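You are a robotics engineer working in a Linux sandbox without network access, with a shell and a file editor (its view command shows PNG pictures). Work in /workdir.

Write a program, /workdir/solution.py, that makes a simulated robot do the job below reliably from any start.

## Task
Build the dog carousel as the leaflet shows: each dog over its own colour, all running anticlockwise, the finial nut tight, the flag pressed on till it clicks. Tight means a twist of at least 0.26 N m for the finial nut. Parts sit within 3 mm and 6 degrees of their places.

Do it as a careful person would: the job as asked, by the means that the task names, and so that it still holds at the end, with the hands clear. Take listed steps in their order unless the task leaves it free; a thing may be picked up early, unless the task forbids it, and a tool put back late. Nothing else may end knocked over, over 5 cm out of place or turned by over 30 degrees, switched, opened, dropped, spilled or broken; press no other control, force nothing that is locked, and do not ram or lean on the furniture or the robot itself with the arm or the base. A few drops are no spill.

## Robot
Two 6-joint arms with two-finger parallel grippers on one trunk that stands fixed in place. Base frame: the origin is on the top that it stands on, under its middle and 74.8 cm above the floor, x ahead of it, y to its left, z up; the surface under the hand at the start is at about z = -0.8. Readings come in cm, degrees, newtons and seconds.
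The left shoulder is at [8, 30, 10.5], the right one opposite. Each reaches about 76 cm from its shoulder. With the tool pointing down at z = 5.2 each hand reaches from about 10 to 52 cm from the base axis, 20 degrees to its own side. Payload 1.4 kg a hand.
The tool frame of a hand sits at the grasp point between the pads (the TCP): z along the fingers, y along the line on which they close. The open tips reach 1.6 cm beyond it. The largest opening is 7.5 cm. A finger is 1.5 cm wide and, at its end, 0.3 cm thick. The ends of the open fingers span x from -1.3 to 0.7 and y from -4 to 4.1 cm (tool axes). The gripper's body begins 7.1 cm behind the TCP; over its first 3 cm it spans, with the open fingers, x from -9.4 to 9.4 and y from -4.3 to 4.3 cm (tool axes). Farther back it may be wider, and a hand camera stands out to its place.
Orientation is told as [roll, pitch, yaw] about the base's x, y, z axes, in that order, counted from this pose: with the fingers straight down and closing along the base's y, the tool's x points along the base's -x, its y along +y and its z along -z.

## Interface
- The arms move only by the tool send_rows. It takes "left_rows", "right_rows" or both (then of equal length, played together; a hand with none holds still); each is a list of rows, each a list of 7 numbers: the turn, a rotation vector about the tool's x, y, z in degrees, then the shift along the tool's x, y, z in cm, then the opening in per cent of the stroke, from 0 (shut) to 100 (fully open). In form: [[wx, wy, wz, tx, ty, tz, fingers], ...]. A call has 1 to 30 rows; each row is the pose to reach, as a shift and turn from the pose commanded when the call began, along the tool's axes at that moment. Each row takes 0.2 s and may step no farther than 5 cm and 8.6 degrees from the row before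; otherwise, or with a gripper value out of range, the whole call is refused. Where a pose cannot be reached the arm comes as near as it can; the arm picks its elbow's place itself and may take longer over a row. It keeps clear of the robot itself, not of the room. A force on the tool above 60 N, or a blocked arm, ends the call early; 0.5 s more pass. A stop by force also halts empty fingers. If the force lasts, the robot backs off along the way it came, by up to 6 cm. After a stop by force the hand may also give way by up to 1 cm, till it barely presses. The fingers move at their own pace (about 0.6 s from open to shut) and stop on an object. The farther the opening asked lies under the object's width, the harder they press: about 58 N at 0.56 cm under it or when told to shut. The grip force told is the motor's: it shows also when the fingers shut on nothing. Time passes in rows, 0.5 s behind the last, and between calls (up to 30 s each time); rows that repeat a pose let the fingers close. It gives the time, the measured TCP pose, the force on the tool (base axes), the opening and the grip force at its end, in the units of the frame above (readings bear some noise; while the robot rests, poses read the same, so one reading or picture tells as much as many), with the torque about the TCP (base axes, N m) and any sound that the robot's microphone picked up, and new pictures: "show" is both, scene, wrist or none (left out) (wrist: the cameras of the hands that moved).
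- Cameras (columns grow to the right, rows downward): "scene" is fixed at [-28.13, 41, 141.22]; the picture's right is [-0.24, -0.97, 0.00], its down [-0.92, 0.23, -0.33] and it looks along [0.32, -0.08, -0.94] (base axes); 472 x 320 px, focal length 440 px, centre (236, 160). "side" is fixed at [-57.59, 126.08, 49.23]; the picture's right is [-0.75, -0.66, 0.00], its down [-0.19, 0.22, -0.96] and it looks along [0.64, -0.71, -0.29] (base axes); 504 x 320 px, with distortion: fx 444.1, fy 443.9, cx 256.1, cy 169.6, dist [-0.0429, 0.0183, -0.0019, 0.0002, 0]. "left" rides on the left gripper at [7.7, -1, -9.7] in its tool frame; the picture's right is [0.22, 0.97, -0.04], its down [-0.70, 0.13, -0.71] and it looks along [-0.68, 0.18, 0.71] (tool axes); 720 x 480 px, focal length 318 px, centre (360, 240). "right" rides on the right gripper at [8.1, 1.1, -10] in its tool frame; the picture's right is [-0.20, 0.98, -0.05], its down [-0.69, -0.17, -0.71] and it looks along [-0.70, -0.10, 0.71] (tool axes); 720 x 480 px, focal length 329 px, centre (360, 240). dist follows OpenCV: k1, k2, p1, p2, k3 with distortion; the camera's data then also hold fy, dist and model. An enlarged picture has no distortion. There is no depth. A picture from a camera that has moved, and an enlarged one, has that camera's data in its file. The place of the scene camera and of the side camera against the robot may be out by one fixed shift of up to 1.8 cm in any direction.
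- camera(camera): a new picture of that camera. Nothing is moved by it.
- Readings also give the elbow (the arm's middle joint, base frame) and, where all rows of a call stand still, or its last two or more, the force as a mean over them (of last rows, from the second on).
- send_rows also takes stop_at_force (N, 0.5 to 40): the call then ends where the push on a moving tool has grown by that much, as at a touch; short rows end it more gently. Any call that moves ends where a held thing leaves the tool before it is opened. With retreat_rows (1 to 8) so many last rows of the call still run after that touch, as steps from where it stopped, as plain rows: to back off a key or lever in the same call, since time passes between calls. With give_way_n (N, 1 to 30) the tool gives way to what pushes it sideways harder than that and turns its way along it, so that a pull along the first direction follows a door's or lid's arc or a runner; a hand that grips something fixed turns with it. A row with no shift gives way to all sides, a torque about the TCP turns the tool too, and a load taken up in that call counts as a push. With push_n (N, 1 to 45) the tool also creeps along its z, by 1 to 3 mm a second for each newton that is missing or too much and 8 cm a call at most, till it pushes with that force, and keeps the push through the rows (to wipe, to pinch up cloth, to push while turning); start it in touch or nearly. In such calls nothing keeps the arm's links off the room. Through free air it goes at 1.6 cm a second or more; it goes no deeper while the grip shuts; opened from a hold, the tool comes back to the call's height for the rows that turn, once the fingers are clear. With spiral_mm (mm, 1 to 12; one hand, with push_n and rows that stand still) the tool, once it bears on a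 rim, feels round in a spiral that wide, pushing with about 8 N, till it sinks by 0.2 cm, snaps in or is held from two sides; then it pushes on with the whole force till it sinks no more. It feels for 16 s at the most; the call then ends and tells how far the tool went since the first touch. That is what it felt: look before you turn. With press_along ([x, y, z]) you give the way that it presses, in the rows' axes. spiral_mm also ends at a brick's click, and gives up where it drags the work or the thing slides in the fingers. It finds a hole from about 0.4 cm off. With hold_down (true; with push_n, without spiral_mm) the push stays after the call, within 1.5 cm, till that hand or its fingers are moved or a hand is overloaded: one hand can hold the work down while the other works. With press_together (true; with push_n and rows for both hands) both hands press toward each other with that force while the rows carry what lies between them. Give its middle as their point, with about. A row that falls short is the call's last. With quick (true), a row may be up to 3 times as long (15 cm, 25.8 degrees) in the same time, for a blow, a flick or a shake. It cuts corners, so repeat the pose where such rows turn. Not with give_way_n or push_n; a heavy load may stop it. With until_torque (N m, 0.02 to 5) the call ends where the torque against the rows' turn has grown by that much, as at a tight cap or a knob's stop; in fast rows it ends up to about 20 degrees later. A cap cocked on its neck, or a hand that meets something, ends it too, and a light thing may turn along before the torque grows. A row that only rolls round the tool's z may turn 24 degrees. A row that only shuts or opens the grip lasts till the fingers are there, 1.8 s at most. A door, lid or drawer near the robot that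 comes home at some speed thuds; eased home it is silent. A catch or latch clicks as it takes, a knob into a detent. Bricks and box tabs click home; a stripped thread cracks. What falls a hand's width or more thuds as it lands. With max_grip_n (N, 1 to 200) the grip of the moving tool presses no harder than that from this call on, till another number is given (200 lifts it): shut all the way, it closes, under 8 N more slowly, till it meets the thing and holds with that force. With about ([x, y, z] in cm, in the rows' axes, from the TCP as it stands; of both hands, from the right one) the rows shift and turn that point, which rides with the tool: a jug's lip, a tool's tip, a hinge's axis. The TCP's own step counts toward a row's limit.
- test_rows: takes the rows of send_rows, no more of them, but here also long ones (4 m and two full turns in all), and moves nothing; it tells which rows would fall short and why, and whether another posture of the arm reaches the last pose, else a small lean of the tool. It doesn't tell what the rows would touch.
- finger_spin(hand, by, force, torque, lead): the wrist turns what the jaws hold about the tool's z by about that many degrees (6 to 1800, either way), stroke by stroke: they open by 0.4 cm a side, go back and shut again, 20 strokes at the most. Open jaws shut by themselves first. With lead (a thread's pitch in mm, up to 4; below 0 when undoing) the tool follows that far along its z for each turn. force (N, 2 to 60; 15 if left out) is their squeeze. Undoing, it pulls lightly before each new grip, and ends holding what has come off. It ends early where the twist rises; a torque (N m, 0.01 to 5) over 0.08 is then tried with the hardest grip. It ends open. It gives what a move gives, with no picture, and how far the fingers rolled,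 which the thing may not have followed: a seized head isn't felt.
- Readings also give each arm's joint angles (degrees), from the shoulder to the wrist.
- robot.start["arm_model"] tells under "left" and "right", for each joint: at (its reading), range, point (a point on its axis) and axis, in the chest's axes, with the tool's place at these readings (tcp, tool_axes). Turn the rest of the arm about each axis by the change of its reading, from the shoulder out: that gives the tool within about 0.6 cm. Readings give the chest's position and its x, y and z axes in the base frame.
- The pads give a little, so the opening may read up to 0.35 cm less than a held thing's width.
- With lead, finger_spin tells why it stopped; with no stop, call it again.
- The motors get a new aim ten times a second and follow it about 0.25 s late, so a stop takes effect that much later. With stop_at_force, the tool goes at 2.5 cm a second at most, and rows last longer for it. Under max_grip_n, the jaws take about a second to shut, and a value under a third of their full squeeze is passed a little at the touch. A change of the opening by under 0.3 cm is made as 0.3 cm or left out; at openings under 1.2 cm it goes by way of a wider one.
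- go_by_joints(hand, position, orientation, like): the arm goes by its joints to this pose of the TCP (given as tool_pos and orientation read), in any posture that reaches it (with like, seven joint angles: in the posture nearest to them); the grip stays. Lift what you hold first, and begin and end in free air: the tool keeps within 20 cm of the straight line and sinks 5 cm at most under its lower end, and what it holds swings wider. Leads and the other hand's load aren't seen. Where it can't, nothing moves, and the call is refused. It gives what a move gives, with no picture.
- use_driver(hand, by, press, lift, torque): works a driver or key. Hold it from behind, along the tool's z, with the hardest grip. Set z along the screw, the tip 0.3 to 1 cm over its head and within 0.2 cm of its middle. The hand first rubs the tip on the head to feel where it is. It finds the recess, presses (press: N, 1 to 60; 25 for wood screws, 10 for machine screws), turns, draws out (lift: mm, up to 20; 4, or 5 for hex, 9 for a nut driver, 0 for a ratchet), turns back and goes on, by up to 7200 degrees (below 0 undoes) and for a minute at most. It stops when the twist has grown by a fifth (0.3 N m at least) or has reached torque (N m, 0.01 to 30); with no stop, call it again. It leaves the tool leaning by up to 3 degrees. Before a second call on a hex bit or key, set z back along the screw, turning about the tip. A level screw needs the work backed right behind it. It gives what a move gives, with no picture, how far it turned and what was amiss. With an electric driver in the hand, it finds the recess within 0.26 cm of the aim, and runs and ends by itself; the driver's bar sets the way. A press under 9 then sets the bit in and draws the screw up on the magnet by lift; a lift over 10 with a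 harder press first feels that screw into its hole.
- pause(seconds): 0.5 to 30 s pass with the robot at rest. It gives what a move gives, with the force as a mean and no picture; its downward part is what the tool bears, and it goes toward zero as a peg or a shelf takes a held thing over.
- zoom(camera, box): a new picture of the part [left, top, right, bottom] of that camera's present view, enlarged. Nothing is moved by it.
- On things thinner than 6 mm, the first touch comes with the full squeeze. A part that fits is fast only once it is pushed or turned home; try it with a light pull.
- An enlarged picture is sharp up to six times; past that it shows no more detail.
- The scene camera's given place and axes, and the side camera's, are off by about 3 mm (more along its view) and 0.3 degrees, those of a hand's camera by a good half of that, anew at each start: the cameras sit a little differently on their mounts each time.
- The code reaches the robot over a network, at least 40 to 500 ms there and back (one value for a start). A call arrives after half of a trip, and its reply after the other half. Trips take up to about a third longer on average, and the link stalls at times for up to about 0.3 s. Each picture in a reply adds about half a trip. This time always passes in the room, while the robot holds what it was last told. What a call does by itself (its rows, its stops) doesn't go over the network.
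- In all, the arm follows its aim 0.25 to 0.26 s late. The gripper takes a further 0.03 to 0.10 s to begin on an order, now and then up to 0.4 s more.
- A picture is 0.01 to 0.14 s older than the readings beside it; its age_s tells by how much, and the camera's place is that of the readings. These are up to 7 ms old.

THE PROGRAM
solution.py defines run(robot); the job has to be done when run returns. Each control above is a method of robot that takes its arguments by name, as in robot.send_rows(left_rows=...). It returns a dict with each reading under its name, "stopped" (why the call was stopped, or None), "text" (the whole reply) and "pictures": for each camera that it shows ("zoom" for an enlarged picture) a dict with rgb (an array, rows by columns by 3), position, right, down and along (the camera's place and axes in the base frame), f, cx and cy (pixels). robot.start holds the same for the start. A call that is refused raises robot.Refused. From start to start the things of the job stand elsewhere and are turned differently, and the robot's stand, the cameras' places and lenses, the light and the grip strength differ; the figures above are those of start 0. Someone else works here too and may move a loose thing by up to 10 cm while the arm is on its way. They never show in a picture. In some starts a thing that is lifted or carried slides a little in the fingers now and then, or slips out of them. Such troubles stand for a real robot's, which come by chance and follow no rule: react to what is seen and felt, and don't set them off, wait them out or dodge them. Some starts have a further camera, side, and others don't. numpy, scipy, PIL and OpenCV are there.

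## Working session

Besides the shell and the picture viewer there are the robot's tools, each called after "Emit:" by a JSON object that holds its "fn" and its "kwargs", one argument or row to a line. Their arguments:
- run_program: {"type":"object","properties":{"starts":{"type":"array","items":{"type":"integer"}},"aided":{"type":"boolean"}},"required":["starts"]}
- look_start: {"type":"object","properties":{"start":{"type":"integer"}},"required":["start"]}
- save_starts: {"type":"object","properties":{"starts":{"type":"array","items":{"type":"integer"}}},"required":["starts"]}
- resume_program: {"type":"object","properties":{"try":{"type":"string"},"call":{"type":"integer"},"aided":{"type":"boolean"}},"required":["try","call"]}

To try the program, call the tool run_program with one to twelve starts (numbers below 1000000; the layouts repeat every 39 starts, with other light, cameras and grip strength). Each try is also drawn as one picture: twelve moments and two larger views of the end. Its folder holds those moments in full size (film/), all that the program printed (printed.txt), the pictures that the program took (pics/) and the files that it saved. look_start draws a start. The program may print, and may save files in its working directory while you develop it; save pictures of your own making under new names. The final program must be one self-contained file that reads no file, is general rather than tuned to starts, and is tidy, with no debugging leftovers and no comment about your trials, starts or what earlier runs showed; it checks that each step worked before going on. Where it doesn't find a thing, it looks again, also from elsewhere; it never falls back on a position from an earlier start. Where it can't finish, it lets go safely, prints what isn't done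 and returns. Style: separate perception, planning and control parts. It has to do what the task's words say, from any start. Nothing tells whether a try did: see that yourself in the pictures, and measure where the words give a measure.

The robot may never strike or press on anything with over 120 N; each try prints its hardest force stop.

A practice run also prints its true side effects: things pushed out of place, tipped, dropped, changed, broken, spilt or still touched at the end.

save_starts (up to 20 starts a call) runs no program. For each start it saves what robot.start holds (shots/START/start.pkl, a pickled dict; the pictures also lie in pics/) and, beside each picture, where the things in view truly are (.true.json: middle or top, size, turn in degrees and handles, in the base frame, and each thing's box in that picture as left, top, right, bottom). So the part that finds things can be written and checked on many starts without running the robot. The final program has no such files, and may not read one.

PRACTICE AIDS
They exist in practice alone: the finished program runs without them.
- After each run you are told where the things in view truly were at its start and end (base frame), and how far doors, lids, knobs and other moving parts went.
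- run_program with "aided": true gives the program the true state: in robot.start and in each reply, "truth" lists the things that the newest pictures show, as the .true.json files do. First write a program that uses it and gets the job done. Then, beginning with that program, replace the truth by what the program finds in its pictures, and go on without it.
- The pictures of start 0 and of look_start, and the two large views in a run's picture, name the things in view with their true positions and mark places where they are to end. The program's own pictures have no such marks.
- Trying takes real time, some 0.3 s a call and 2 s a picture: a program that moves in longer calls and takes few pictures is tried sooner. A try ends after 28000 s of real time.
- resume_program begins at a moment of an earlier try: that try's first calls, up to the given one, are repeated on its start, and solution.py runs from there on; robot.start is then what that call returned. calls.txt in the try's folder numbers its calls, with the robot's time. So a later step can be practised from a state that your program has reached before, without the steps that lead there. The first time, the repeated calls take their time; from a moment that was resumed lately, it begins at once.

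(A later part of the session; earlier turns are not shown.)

View /workdir/v/a.png

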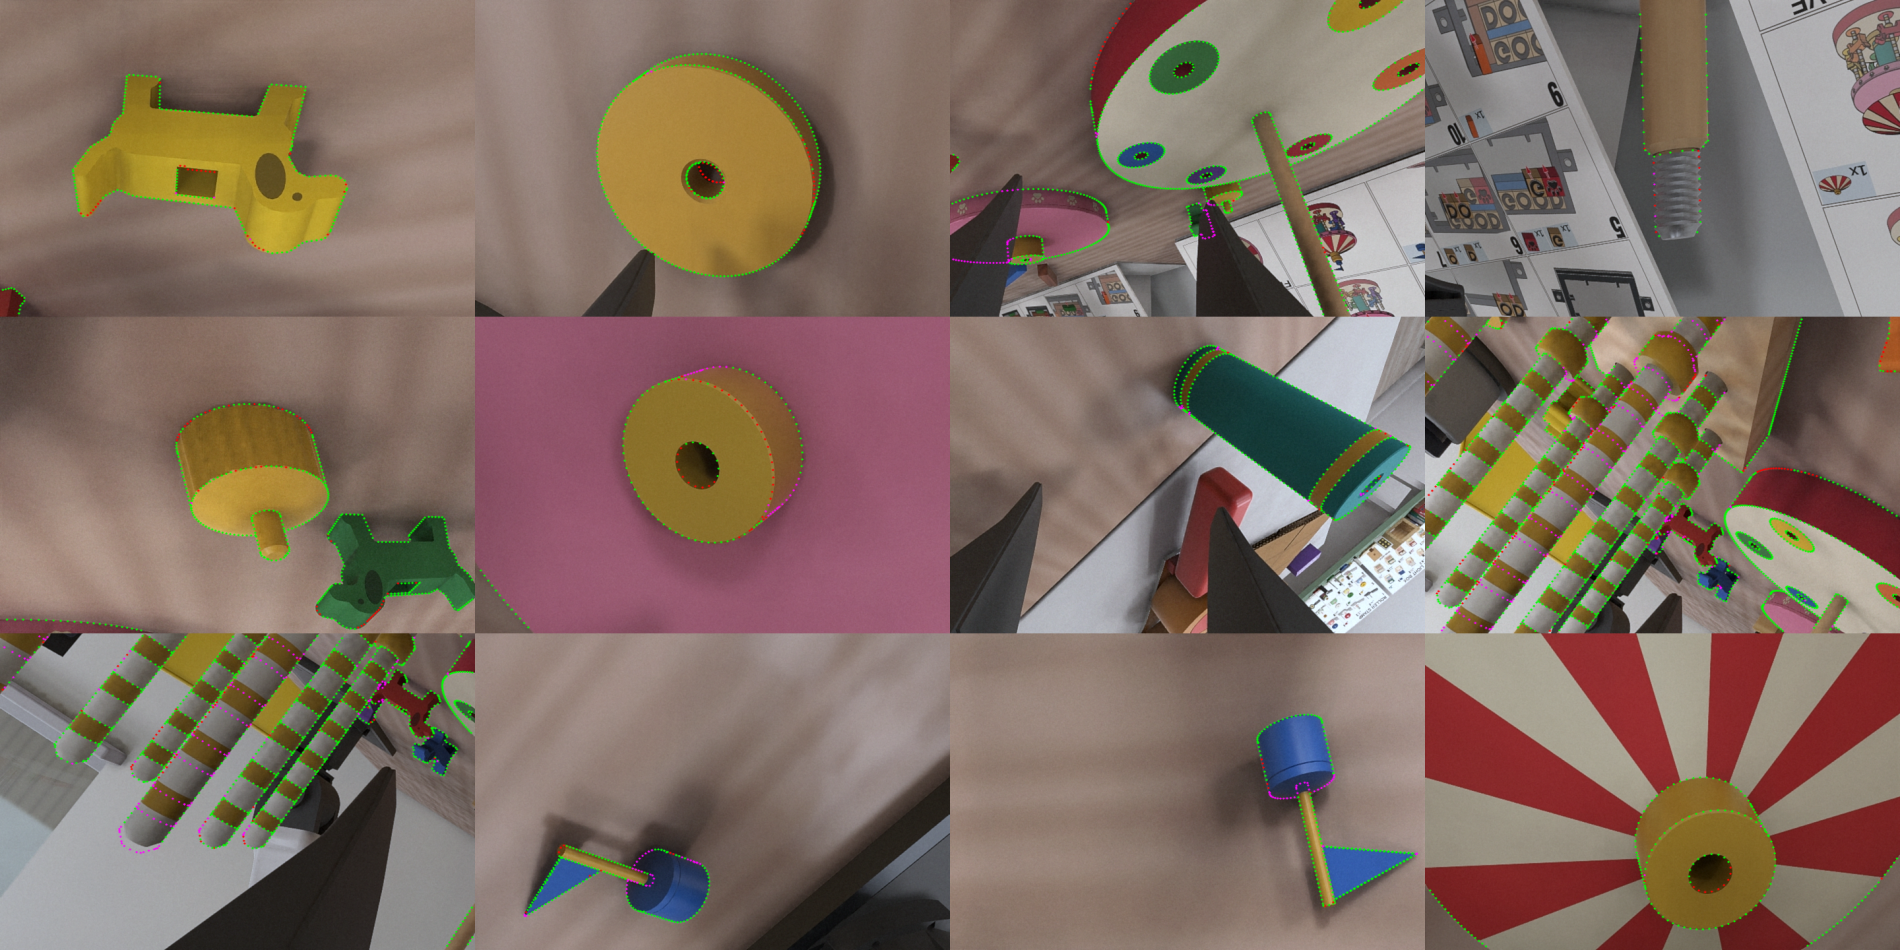

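```bash
cd /workdir && ls -la . src exp dev runs | head -120 && wc -l src/*.py exp/*.py dev/*.py
```

```text
.:
total 64
drwxr-xr-x 10 agent agent  4096 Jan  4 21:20 .
drwxr-xr-x 22 root  root   4096 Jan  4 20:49 ..
drwxr-xr-x  2 agent agent  4096 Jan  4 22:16 dev
drwxr-xr-x  2 agent agent  4096 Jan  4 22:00 exp
drwxr-xr-x  2 agent agent  4096 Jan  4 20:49 pics
drwxr-xr-x 29 agent agent  4096 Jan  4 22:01 runs
drwxr-xr-x 53 agent agent  4096 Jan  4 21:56 shots
-rw-r--r--  1 agent agent 21735 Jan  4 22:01 solution.py
drwxr-xr-x  2 agent agent  4096 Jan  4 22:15 src
drwxr-xr-x  3 agent agent  4096 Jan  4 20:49 start0
drwxr-xr-x  2 agent agent  4096 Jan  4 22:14 v

dev:
total 56112
drwxr-xr-x  2 agent agent     4096 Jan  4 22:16 .
drwxr-xr-x 10 agent agent     4096 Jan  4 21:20 ..
-rw-r--r--  1 agent agent     7642 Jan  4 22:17 ba.py
-rw-r--r--  1 agent agent    34469 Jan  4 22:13 cal1.pkl
-rw-r--r--  1 agent agent    45592 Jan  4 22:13 cal11.pkl
-rw-r--r--  1 agent agent     9292 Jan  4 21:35 cal2.pkl
-rw-r--r--  1 agent agent    34469 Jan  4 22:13 cal3.pkl
-rw-r--r--  1 agent agent    44304 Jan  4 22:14 cal31.pkl
-rw-r--r--  1 agent agent    44948 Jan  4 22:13 cal6.pkl
-rw-r--r--  1 agent agent    43660 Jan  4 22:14 cal9.pkl
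-rw-r--r--  1 agent agent      568 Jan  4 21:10 cat.py
-rw-r--r--  1 agent agent 57048863 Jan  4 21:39 close.pkl
-rw-r--r--  1 agent agent      848 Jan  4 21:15 lay.py
-rw-r--r--  1 agent agent      521 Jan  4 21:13 leaf.py
-rw-r--r--  1 agent agent     3352 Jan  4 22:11 lib.py
-rw-r--r--  1 agent agent      520 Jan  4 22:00 mock0.py
-rw-r--r--  1 agent agent      811 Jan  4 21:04 mont.py
-rw-r--r--  1 agent agent     3878 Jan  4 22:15 sv1.pkl
-rw-r--r--  1 agent agent     3878 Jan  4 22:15 sv11.pkl
-rw-r--r--  1 agent agent     3313 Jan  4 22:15 sv119.pkl
-rw-r--r--  1 agent agent     2397 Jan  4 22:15 sv25.pkl
-rw-r--r--  1 agent agent     3878 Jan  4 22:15 sv3.pkl
-rw-r--r--  1 agent agent     3690 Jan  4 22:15 sv31.pkl
-rw-r--r--  1 agent agent     3878 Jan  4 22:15 sv4.pkl
-rw-r--r--  1 agent agent     3878 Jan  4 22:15 sv44.pkl
-rw-r--r--  1 agent agent     3878 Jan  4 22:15 sv55.pkl
-rw-r--r--  1 agent agent     3503 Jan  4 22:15 sv6.pkl
-rw-r--r--  1 agent agent     3878 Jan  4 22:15 sv70.pkl
-rw-r--r--  1 agent agent     3878 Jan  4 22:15 sv9.pkl
-rw-r--r--  1 agent agent      835 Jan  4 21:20 t1.py
-rw-r--r--  1 agent agent      583 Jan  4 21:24 t2.py
-rw-r--r--  1 agent agent     1303 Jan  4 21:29 t3.py
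-rw-r--r--  1 agent agent      931 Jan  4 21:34 t4.py
-rw-r--r--  1 agent agent     1087 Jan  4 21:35 t5.py
-rw-r--r--  1 agent agent      880 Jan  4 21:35 t6.py
-rw-r--r--  1 agent agent      556 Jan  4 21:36 t7.py
-rw-r--r--  1 agent agent     1147 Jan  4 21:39 t8.py
-rw-r--r--  1 agent agent     1128 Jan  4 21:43 t9.py
-rw-r--r--  1 agent agent     1468 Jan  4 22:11 u1.py
-rw-r--r--  1 agent agent     2848 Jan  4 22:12 u2.py
-rw-r--r--  1 agent agent     1880 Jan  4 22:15 u3.py

exp:
total 32
drwxr-xr-x  2 agent agent 4096 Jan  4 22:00 .
drwxr-xr-x 10 agent agent 4096 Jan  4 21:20 ..
-rw-r--r--  1 agent agent 4761 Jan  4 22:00 base.py
-rw-r--r--  1 agent agent 1092 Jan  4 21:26 e1.py
-rw-r--r--  1 agent agent  666 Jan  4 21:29 e2.py
-rw-r--r--  1 agent agent 1715 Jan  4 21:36 e3.py
-rw-r--r--  1 agent agent 2480 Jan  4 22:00 e4.py

runs:
total 116
drwxr-xr-x 29 agent agent 4096 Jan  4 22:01 .
drwxr-xr-x 10 agent agent 4096 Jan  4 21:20 ..
drwxr-xr-x  4 agent agent 4096 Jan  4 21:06 003_start2
drwxr-xr-x  3 agent agent 4096 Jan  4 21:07 004_start2
drwxr-xr-x  4 agent agent 4096 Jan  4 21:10 005_start2
drwxr-xr-x  4 agent agent 4096 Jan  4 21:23 006_start2
drwxr-xr-x  4 agent agent 4096 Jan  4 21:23 006_start31
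drwxr-xr-x  4 agent agent 4096 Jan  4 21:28 007_start2
drwxr-xr-x  4 agent agent 4096 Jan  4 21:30 008_start2
drwxr-xr-x  4 agent agent 4096 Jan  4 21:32 009_start2
drwxr-xr-x  4 agent agent 4096 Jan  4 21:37 010_start2
drwxr-xr-x  4 agent agent 4096 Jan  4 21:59 012_start0
drwxr-xr-x  4 agent agent 4096 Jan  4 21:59 012_start1
drwxr-xr-x  4 agent agent 4096 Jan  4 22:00 012_start11
drwxr-xr-x  4 agent agent 4096 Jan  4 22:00 012_start119
drwxr-xr-x  4 agent agent 4096 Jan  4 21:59 012_start25
drwxr-xr-x  4 agent agent 4096 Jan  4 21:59 012_start3
drwxr-xr-x  4 agent agent 4096 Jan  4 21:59 012_start4
drwxr-xr-x  4 agent agent 4096 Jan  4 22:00 012_start44
drwxr-xr-x  4 agent agent 4096 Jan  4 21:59 012_start55
drwxr-xr-x  4 agent agent 4096 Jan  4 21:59 012_start6
drwxr-xr-x  4 agent agent 4096 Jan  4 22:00 012_start70
drwxr-xr-x  4 agent agent 4096 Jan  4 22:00 012_start9
drwxr-xr-x  4 agent agent 4096 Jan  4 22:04 013_start1
drwxr-xr-x  4 agent agent 4096 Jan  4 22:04 013_start11
drwxr-xr-x  4 agent agent 4096 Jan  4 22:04 013_start3
drwxr-xr-x  4 agent agent 4096 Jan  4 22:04 013_start31
drwxr-xr-x  4 agent agent 4096 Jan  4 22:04 013_start6
drwxr-xr-x  4 agent agent 4096 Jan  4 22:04 013_start9

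src:
total 76
drwxr-xr-x  2 agent agent  4096 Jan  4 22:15 .
drwxr-xr-x 10 agent agent  4096 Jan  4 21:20 ..
-rw-r--r--  1 agent agent  6057 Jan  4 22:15 a_geom.py
-rw-r--r--  1 agent agent 12321 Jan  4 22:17 b_shapes.py
-rw-r--r--  1 agent agent 17478 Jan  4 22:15 c_fit.py
-rw-r--r--  1 agent agent 11880 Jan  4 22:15 c_search.py
-rw-r--r--  1 agent agent  8454 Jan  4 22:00 d_space.py
  162 src/a_geom.py
  214 src/b_shapes.py
  350 src/c_fit.py
  198 src/c_search.py
  169 src/d_space.py
   86 exp/base.py
   25 exp/e1.py
   14 exp/e2.py
   32 exp/e3.py
   47 exp/e4.py
  101 dev/ba.py
   13 dev/cat.py
   15 dev/lay.py
   11 dev/leaf.py
   52 dev/lib.py
   10 dev/mock0.py
   15 dev/mont.py
   14 dev/t1.py
   11 dev/t2.py
   24 dev/t3.py
   16 dev/t4.py
   18 dev/t5.py
   16 dev/t6.py
    8 dev/t7.py
   17 dev/t8.py
   17 dev/t9.py
   15 dev/u1.py
   39 dev/u2.py
   26 dev/u3.py
 1735 total
```

```bash
cd /workdir && cat src/a_geom.py src/b_shapes.py
```

```text
"""Builds the dog carousel with two soft arms, guided by the scene and hand cameras."""
import functools
import itertools
import math

import cv2
import numpy as np
from scipy import ndimage, optimize
from scipy.spatial.transform import Rotation

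# ======================================================================================
# Geometry (lengths in cm, angles in degrees, poses as 4 x 4 matrices in the base frame)
# ======================================================================================

UP = np.array([0.0, 0.0, 1.0])


def unit(v):
    v = np.asarray(v, float)
    return v / np.maximum(np.linalg.norm(v, axis=-1, keepdims=True), 1e-12)


def norm(v):
    return float(np.linalg.norm(v))


def wrap(angle):
    return (angle + 180.0) % 360.0 - 180.0


def bearing(v):
    return math.degrees(math.atan2(v[1], v[0]))


def heading(angle):
    return np.array([math.cos(math.radians(angle)), math.sin(math.radians(angle)), 0.0])


def angle_between(a, b):
    return math.degrees(math.acos(np.clip(unit(a) @ unit(b), -1.0, 1.0)))


def turn(vector):
    """Rotation matrix of a rotation vector."""
    return cv2.Rodrigues(np.radians(np.asarray(vector, float)))[0]


def turn_vector(matrix):
    return Rotation.from_matrix(matrix).as_rotvec(degrees=True)


def pose(position=(0, 0, 0), rotation=None):
    out = np.eye(4)
    out[:3, 3] = position
    if rotation is not None:
        out[:3, :3] = rotation
    return out


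def spin(angle):
    return pose(rotation=turn([0, 0, angle]))


def inverse(frame):
    return pose(-frame[:3, :3].T @ frame[:3, 3], frame[:3, :3].T)


def place(frame, points):
    return np.asarray(points, float) @ frame[:3, :3].T + frame[:3, 3]


def shifted(frame, offset):
    return pose(offset) @ frame


def turned_about(frame, point, vector):
    return pose(point, turn(vector)) @ pose(-np.asarray(point, float)) @ frame


def blend(a, b, share):
    rotation = a[:3, :3] @ turn(share * turn_vector(a[:3, :3].T @ b[:3, :3]))
    return pose(a[:3, 3] + share * (b[:3, 3] - a[:3, 3]), rotation)


def gap(a, b):
    """Distance and angle between two poses."""
    return norm(a[:3, 3] - b[:3, 3]), norm(turn_vector(a[:3, :3].T @ b[:3, :3]))


class Kinematics:
    """Closed-form model of one arm. Joints: swing, shoulder, elbow, wrist pitch, wrist tilt, roll."""

    SHOULDER_OUT, SHOULDER_UP = 2.0, 10.5
    UPPER, FORE, FORE_BEND = 26.4, 25.224, 13.76
    WRIST, HAND, CRANK = 7.4, 16.63, 4.4

    def __init__(self, model):
        self.base = np.array([model["point"][0][0], model["point"][0][1], 0.0])
        self.sense = np.sign(model["axis"][0][2])
        self.limits = np.delete(np.array(model["range"], float), 2, axis=0)

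    def chain(self, joints):
        """Tool poses, and the shoulder, elbow and two wrist points, for rows of joint angles."""
        q = np.radians(np.atleast_2d(joints))
        swing = self.sense * q[:, 0]
        zero = np.zeros(len(q))
        out = np.stack([np.cos(swing), np.sin(swing), zero], 1)
        side = np.stack([-np.sin(swing), np.cos(swing), zero], 1)

        def pitched(angle):
            return np.sin(angle)[:, None] * out + np.cos(angle)[:, None] * UP

        shoulder = self.base + self.SHOULDER_OUT * out + self.SHOULDER_UP * UP
        elbow = shoulder + self.UPPER * pitched(q[:, 1])
        wrist = elbow + self.FORE * pitched(q[:, 1] + q[:, 2] - math.radians(self.FORE_BEND))
        pitch = q[:, 1] + q[:, 2] + q[:, 3]
        ahead, back = pitched(pitch), pitched(pitch + math.pi / 2)
        centre = wrist + self.WRIST * ahead
        tilt = (-self.sense * (q[:, 4] - math.pi / 2))[:, None]
        z = np.cos(tilt) * ahead + np.sin(tilt) * side
        across = np.cos(tilt) * side - np.sin(tilt) * ahead
        roll = (self.sense * q[:, 5])[:, None]
        x = np.cos(roll) * back + np.sin(roll) * across
        y = np.cos(roll) * across - np.sin(roll) * back
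        tool = np.zeros((len(q), 4, 4))
        tool[:, :3, 0], tool[:, :3, 1], tool[:, :3, 2] = x, y, z
        tool[:, :3, 3] = centre + self.HAND * z + self.CRANK * x
        tool[:, 3, 3] = 1.0
        return tool, np.stack([shoulder, elbow, wrist, centre], 1)

    def forward(self, joints):
        return self.chain(joints)[0][0]

    def solve(self, tools):
        """Joint angles for tool poses, and how far (degrees) they stay inside the joint limits."""
        tools = np.asarray(tools).reshape(-1, 4, 4)
        x, z = tools[:, :3, 0], tools[:, :3, 2]
        centre = tools[:, :3, 3] - self.HAND * z - self.CRANK * x - self.base
        swing = np.arctan2(centre[:, 1], centre[:, 0])
        zero = np.zeros(len(tools))
        out = np.stack([np.cos(swing), np.sin(swing), zero], 1)
        side = np.stack([-np.sin(swing), np.cos(swing), zero], 1)
        tilt = np.arcsin(np.clip((z * side).sum(1), -1, 1))
        pitch = math.pi - np.arctan2((z * out).sum(1), -z[:, 2])
        back = np.cos(pitch)[:, None] * out - np.sin(pitch)[:, None] * UP
        roll = np.arctan2((x * np.cross(z, back)).sum(1), (x * back).sum(1))
        far = np.hypot(centre[:, 0], centre[:, 1]) - self.SHOULDER_OUT - self.WRIST * np.sin(pitch)
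        high = centre[:, 2] - self.SHOULDER_UP - self.WRIST * np.cos(pitch)
        cosine = (far ** 2 + high ** 2 - self.UPPER ** 2 - self.FORE ** 2) / (2 * self.UPPER * self.FORE)
        bend = np.arccos(np.clip(cosine, -1, 1))
        shoulder = np.arctan2(far, high) - np.arctan2(self.FORE * np.sin(bend),
                                                      self.UPPER + self.FORE * np.cos(bend))
        elbow = bend + math.radians(self.FORE_BEND)
        joints = np.degrees(np.stack([self.sense * swing, shoulder, elbow, pitch - shoulder - elbow,
                                      math.pi / 2 - self.sense * tilt, self.sense * roll], 1))
        return joints, np.where(cosine > 0.995, -1.0, self.margin(joints))

    def margin(self, joints):
        return np.minimum(joints - self.limits[:, 0], self.limits[:, 1] - joints).min(-1)

    def joints(self, tool):
        return self.solve(tool)[0][0]


# ======================================================================================
# Perception: what the parts look like (sizes at scale 1; the kit's own scale is measured)
# ======================================================================================

DOGS = ("red", "orange", "yellow", "green", "blue", "purple")
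PAINTS = {  # hue, its tolerance, saturation
    "red": (2, 14, 0.67), "orange": (23, 13, 0.73), "yellow": (49, 13, 0.73), "green": (131, 28, 0.43),
    "blue": (-138, 20, 0.62), "purple": (-96, 20, 0.5), "gold": (43, 14, 0.6), "teal": (-175, 22, 0.55),
    "pink": (-19, 22, 0.39), "wood": (36, 16, 0.38), "wine": (-5, 22, 0.6), "cream": (48, 0, 0.15),
    "white": (0, 0, 0.05), "steel": (0, 0, 0.05), "dark": (0, 0, 0), "stripes": (0, 0, 0),
    "gilt": (43, 14, 0.6),
}
PAINT = {name: index for index, name in enumerate(PAINTS)}
NOTHING = -1

DECK_RADIUS, DECK_TOP, RING, SPOT, SOCKET = 7.5, 2.2, 5.7, 1.2, 0.36
MAST_RADIUS, STUD_RADIUS, STUD_BOTTOM, MAST_TOP, BORE = 0.4, 0.29, 18.2, 19.3, 0.43
FOOT_RADIUS, FOOT_HEIGHT = 2.49, 0.97
COLUMN_RADIUS, COLUMN_HEIGHT = 1.7, 9.57
POLE_RADIUS, POLE_LENGTH, POLE_SEAT, BEAD_RADIUS, BEAD_BOTTOM, BEAD_TOP = 0.35, 11.8, 0.5, 0.59, 3.0, 3.95
RACK_PITCH, RACK_HALF, RACK_TOP = 3.8, (5.2, 3.4), 2.0
CEILING_RADIUS, CEILING_SEAT, CEILING_TOP, KNOB_RADIUS, KNOB_TOP = 7.5, 1.0, 1.5, 1.48, 3.19
ROOF_RADIUS, HUB_RADIUS, HUB_BOTTOM, HUB_TOP = 6.97, 1.29, 3.4, 4.92
NUT_RADIUS, NUT_SIDE, NUT_SHOULDER, PEG_RADIUS, NUT_TOP = 1.38, 1.4, 1.75, 0.29, 2.6
CAP_RADIUS, CAP_HEIGHT, STAFF_RADIUS, FLAG_TOP = 0.79, 1.3, 0.13, 4.2
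PENNANT = [(0.12, 2.8), (2.4, 3.45), (0.12, 4.1)]
DOG_HALF, DOG_BELLY, DOG_BACK, DOG_HOLE = 0.6, 0.85, 2.03, 0.37
DOG_OUTLINE = [(-1.77, 0), (-1.1, 0), (-1.1, 0.15), (-1.2, 0.33), (-1.14, 0.78), (-1.05, 0.85), (0.89, 0.85),
               (1.02, 0), (1.67, 0), (1.67, 0.15), (1.49, 0.32), (1.4, 1.0), (1.55, 1.2), (1.6, 1.45), (1.55, 1.72),
               (1.75, 2.08), (1.94, 2.16), (2.37, 2.07), (2.55, 2.15), (2.61, 2.33), (2.52, 2.53), (2.17, 2.65),
               (1.92, 2.92), (1.62, 3.0), (1.32, 2.9), (1.09, 2.62), (0.79, 2.04), (-1.23, 2.02), (-1.58, 1.9),
               (-1.83, 2.1), (-2.03, 2.62), (-2.15, 2.67), (-2.27, 2.55), (-2.06, 1.95), (-1.76, 1.6),
               (-1.76, 1.3), (-1.63, 1.03)]


class Lathe:
    """A turned surface: (radius, height, paint of the band that starts here), outside on the right."""

    def __init__(self, profile):
        self.r, self.z = (np.array([p[k] for p in profile], float) for k in (0, 1))
        self.paint = np.array([PAINT[p[2]] for p in profile[:-1]])
        self.middle = UP * (self.z.min() + self.z.max()) / 2
        self.bound = np.hypot(self.r, self.z - self.middle[2]).max() + 0.01

    def hit(self, eye, rays):
        """Distance along each ray to the surface, and the paint there."""
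        r0, z0, dr, dz = self.r[:-1], self.z[:-1], np.diff(self.r), np.diff(self.z)
        flat = dz == 0
        slope = dr / np.where(flat, 1.0, dz)
        x, y, z = (rays[:, k, None] for k in range(3))
        at_eye = r0 + slope * (eye[2] - z0)
        a = x * x + y * y - (slope * z) ** 2
        b = eye[0] * x + eye[1] * y - at_eye * slope * z
        c = eye[0] ** 2 + eye[1] ** 2 - at_eye ** 2
        with np.errstate(invalid="ignore", divide="ignore"):
            t = (z0 - eye[2]) / z
            share = (np.hypot(eye[0] + t * x, eye[1] + t * y) - r0) / dr
            best = np.where(flat & (share >= 0) & (share <= 1) & (t > 0), t, np.inf)
            root = np.sqrt(b * b - a * c)
            for t in ((-b - root) / a, (-b + root) / a):
                share = (eye[2] + t * z - z0) / dz
                best = np.where(~flat & (share >= 0) & (share <= 1) & (t > 0) & (t < best), t, best)
        return best.min(1), self.paint[best.argmin(1)]

    def edges(self, eye, step):
        """Points and tangents on the rims and on the outline seen from eye."""
        points, tangents = [], []
        for r, z in zip(self.r, self.z):
            if r > 0:
                a = np.linspace(0, 2 * math.pi, max(int(2 * math.pi * r / step), 6), endpoint=False) + z
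                points.append(np.stack([r * np.cos(a), r * np.sin(a), 0 * a + z], 1))
                tangents.append(np.stack([-np.sin(a), np.cos(a), 0 * a], 1))
        away, towards = math.hypot(eye[0], eye[1]), math.atan2(eye[1], eye[0])
        for r, z, dr, dz in zip(self.r, self.z, np.diff(self.r), np.diff(self.z)):
            cosine = (r + dr / dz * (eye[2] - z)) / max(away, 1e-6) if dz > 0 else 2.0
            count = int(round(math.hypot(dr, dz) / step + 0.3))
            if abs(cosine) < 1 and count:
                share = (np.arange(count)[:, None] + 0.5) / count
                for a in (towards - math.acos(cosine), towards + math.acos(cosine)):
                    along = np.array([dr * math.cos(a), dr * math.sin(a), dz])
                    points.append([r * math.cos(a), r * math.sin(a), z] + share * along)
                    tangents.append(unit(along) + 0 * share)
        return np.vstack(points), np.vstack(tangents)


class Plate:
    """A flat figure in the x-z plane, thick along y."""

    GRID = 60.0

    def __init__(self, outline, half, paint):
        self.outline, self.half, self.paint = np.array(outline, float), half, PAINT[paint]
        self.corner = self.outline.min(0) - 0.1
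        self.middle = np.insert((self.outline.min(0) + self.outline.max(0)) / 2, 1, 0.0)
        self.bound = norm([*np.ptp(self.outline, axis=0) / 2, half]) + 0.01
        cells = (self.outline - self.corner) * self.GRID
        self.inside = np.zeros(tuple((cells.max(0) + 6).astype(int)[::-1]), np.uint8)
        cv2.fillPoly(self.inside, [np.round(cells - 0.5).astype(np.int32)], 1)

    def hit(self, eye, rays):
        low = np.array([self.corner[0], -self.half, self.corner[1]])
        high = np.array([self.outline[:, 0].max(), self.half, self.outline[:, 1].max()])
        safe = np.where(np.abs(rays) < 1e-9, 1e-9, rays)
        first, last = (low - eye) / safe, (high - eye) / safe
        enter, leave = np.minimum(first, last).max(1), np.maximum(first, last).min(1)
        depth = np.full(len(rays), np.inf)
        through = np.flatnonzero((enter < leave) & (enter > 0))
        t = enter[through, None] + (leave - enter)[through, None] * np.linspace(0, 1, 40)
        x, z = (((eye[k] + t * rays[through, k, None] - low[k]) * self.GRID).astype(int) for k in (0, 2))
        depth[through] = np.where(self.inside[z, x] > 0, t, np.inf).min(1)
        return depth, np.full(len(rays), self.paint)

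    def edges(self, eye, step):
        closed = np.vstack([self.outline, self.outline[:1]])
        sides = np.diff(closed, axis=0)
        run = np.concatenate([[0], np.cumsum(np.linalg.norm(sides, axis=1))])
        at = np.arange(step / 2, run[-1], step)
        flat = np.stack([np.interp(at, run, closed[:, 0]), 0 * at, np.interp(at, run, closed[:, 1])], 1)
        along = np.insert(unit(sides)[np.searchsorted(run, at) - 1], 1, 0.0, axis=1)
        points, tangents = [flat + [0, self.half, 0], flat - [0, self.half, 0]], [along, along]
        sight = self.outline - eye[[0, 2]]
        facing = sides[:, 0] * sight[:, 1] - sides[:, 1] * sight[:, 0] > 0
        count = int(2 * self.half / step + 0.5)
        for x, z in self.outline[facing != np.roll(facing, 1)] if count else []:
            points.append([[x, self.half * ((2 * k + 1) / count - 1), z] for k in range(count)])
            tangents.append([[0, 1, 0]] * count)
        return np.vstack(points), np.vstack(tangents)


def banded(radius, heights, paints):
    return [(radius, z, paint) for z, paint in zip(heights, itertools.cycle(paints))]


def make_shapes():
    """For each kind of part, its surfaces and their offsets in the part's own frame."""
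    bands = [z + k for z in np.arange(4.58, 11.0, 1.2) for k in (0, 0.48)]
    bodies = {
        "deck": [(DECK_RADIUS, 0, "wine"), (DECK_RADIUS, DECK_TOP, "cream"), (0, DECK_TOP)],
        "mast": [(MAST_RADIUS, DECK_TOP, "wood"), (MAST_RADIUS, STUD_BOTTOM - 0.1, "wood"),
                 (STUD_RADIUS, STUD_BOTTOM, "steel"), (STUD_RADIUS, MAST_TOP - 0.1, "steel"),
                 (0.2, MAST_TOP, "steel"), (0, MAST_TOP)],
        "foot": [(BORE, 0, "gold"), (FOOT_RADIUS, 0, "gold"), (FOOT_RADIUS, FOOT_HEIGHT, "gilt"),
                 (0.52, FOOT_HEIGHT, "gold"), (BORE, FOOT_HEIGHT - 0.1, "gold"), (BORE, 0)],
        "column": [(0, 0, "teal")] + banded(COLUMN_RADIUS, [0, 0.55, 1.1, 8.45, 9.0], ("teal", "gold"))
        + [(COLUMN_RADIUS, COLUMN_HEIGHT, "teal"), (BORE, COLUMN_HEIGHT, "dark"), (0, COLUMN_HEIGHT)],
        "pole": [(0, 0, "white"), (0.2, 0, "white"), (POLE_RADIUS, 0.25, "white"), (POLE_RADIUS, 1.98, "gold"),
                 (POLE_RADIUS, 2.46, "white"), (POLE_RADIUS, BEAD_BOTTOM, "gold"),
                 (BEAD_RADIUS, BEAD_BOTTOM + 0.3, "gold"), (BEAD_RADIUS, BEAD_TOP, "gold"),
                 (POLE_RADIUS, BEAD_TOP, "white")] + banded(POLE_RADIUS, bands, ("gold", "white"))
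        + [(POLE_RADIUS, POLE_LENGTH - 0.25, "white"), (0.2, POLE_LENGTH, "white"), (0, POLE_LENGTH)],
        "ceiling": [(0, 0, "pink"), (CEILING_RADIUS, 0, "pink"), (CEILING_RADIUS, CEILING_TOP, "pink"),
                    (KNOB_RADIUS, CEILING_TOP, "gold"), (KNOB_RADIUS, KNOB_TOP, "gilt"), (BORE, KNOB_TOP, "dark"),
                    (0, KNOB_TOP)],
        "roof": [(0, 0, "stripes"), (ROOF_RADIUS, 0, "stripes"), (HUB_RADIUS, HUB_BOTTOM, "gold"),
                 (HUB_RADIUS, HUB_TOP, "gilt"), (BORE, HUB_TOP, "dark"), (0, HUB_TOP)],
        "nut": [(0, 0, "gold"), (NUT_RADIUS, 0, "gold"), (NUT_RADIUS, NUT_SIDE, "gilt"),
                (PEG_RADIUS, NUT_SHOULDER, "gold"), (PEG_RADIUS, NUT_TOP - 0.15, "gold"), (0.18, NUT_TOP, "gold"),
                (0, NUT_TOP)],
        "flag": [(0, 0, "blue"), (CAP_RADIUS, 0, "blue"), (CAP_RADIUS, CAP_HEIGHT, "blue"),
                 (STAFF_RADIUS, CAP_HEIGHT, "gold"), (STAFF_RADIUS, FLAG_TOP, "gold"), (0, FLAG_TOP)],
    }
    origin = np.zeros(3)
    shapes = {kind: [(Lathe(profile), origin)] for kind, profile in bodies.items()}
    shapes["deck"] += shapes.pop("mast")
    shapes["flag"].append((Plate(PENNANT, 0.02, "blue"), origin))
    long, wide = RACK_HALF
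    shapes["rack"] = [(Plate([(-long, 0), (long, 0), (long, RACK_TOP), (-long, RACK_TOP)], wide, "wood"), origin)]
    hole = Plate([(x * DOG_HOLE, DOG_BACK + z) for x, z in ((-1, -0.04), (1, -0.04), (1, 0.03), (-1, 0.03))],
                 DOG_HOLE, "dark")
    for k, colour in enumerate(DOGS):
        spot = Lathe([(SPOT, 0.01, colour), (SOCKET, 0.01, "dark"), (0, 0.01)])
        shapes["deck"].append((spot, RING * heading(60 * k) + DECK_TOP * UP))
        shapes[colour] = [(Plate(DOG_OUTLINE, DOG_HALF, colour), origin), (hole, origin)]
    return shapes


SHAPES = make_shapes()
MAIN_PAINT = {"foot": "gold", "column": "teal", "pole": "white", "ceiling": "pink", "roof": "red", "nut": "gold",
              "flag": "blue", **{colour: colour for colour in DOGS}}
RACK_HOLES = np.array([[x * RACK_PITCH, y * RACK_PITCH, POLE_SEAT] for x in (-1, 0, 1) for y in (-0.5, 0.5)])


def outline_points(kind, step=0.5):
    return np.vstack([surface.edges(1e3 * UP, step)[0] + offset for surface, offset in SHAPES[kind]])


def middle_of(kind):
    return SHAPES[kind][0][0].middle


@functools.cache
def rests(kind):
    """The poses in which a part can lie, its middle over the origin; the usual ones come first."""
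    upright = (0, 0, -1)
    downs = {"column": [upright, (1, 0, 0)], "pole": [(1, 0, 0.033)], "nut": [upright, (1, 0, 0), (0.76, 0, 0.65)],
             "flag": [(0.34, 0.94, 0), (0.34, -0.94, 0), upright],
             **dict.fromkeys(DOGS, [upright, (0, 1, 0), (0, -1, 0), (-0.087, 0, 1)])}
    out = []
    for down in unit(downs.get(kind, [upright])):
        axis = np.cross(down, -UP)
        frame = pose(rotation=turn(unit(axis) * angle_between(down, -UP))) @ pose(-middle_of(kind))
        out.append(shifted(frame, -UP * place(frame, outline_points(kind, 0.1))[:, 2].min()))
    return out


def scaled(frame, scale):
    return pose(frame[:3, 3] * scale, frame[:3, :3])


def is_round(kind, frame):
    """Whether a part looks the same however it is turned on the table."""
    return kind not in DOGS + ("flag", "deck", "rack") and abs(frame[2, 2]) > 0.95
```

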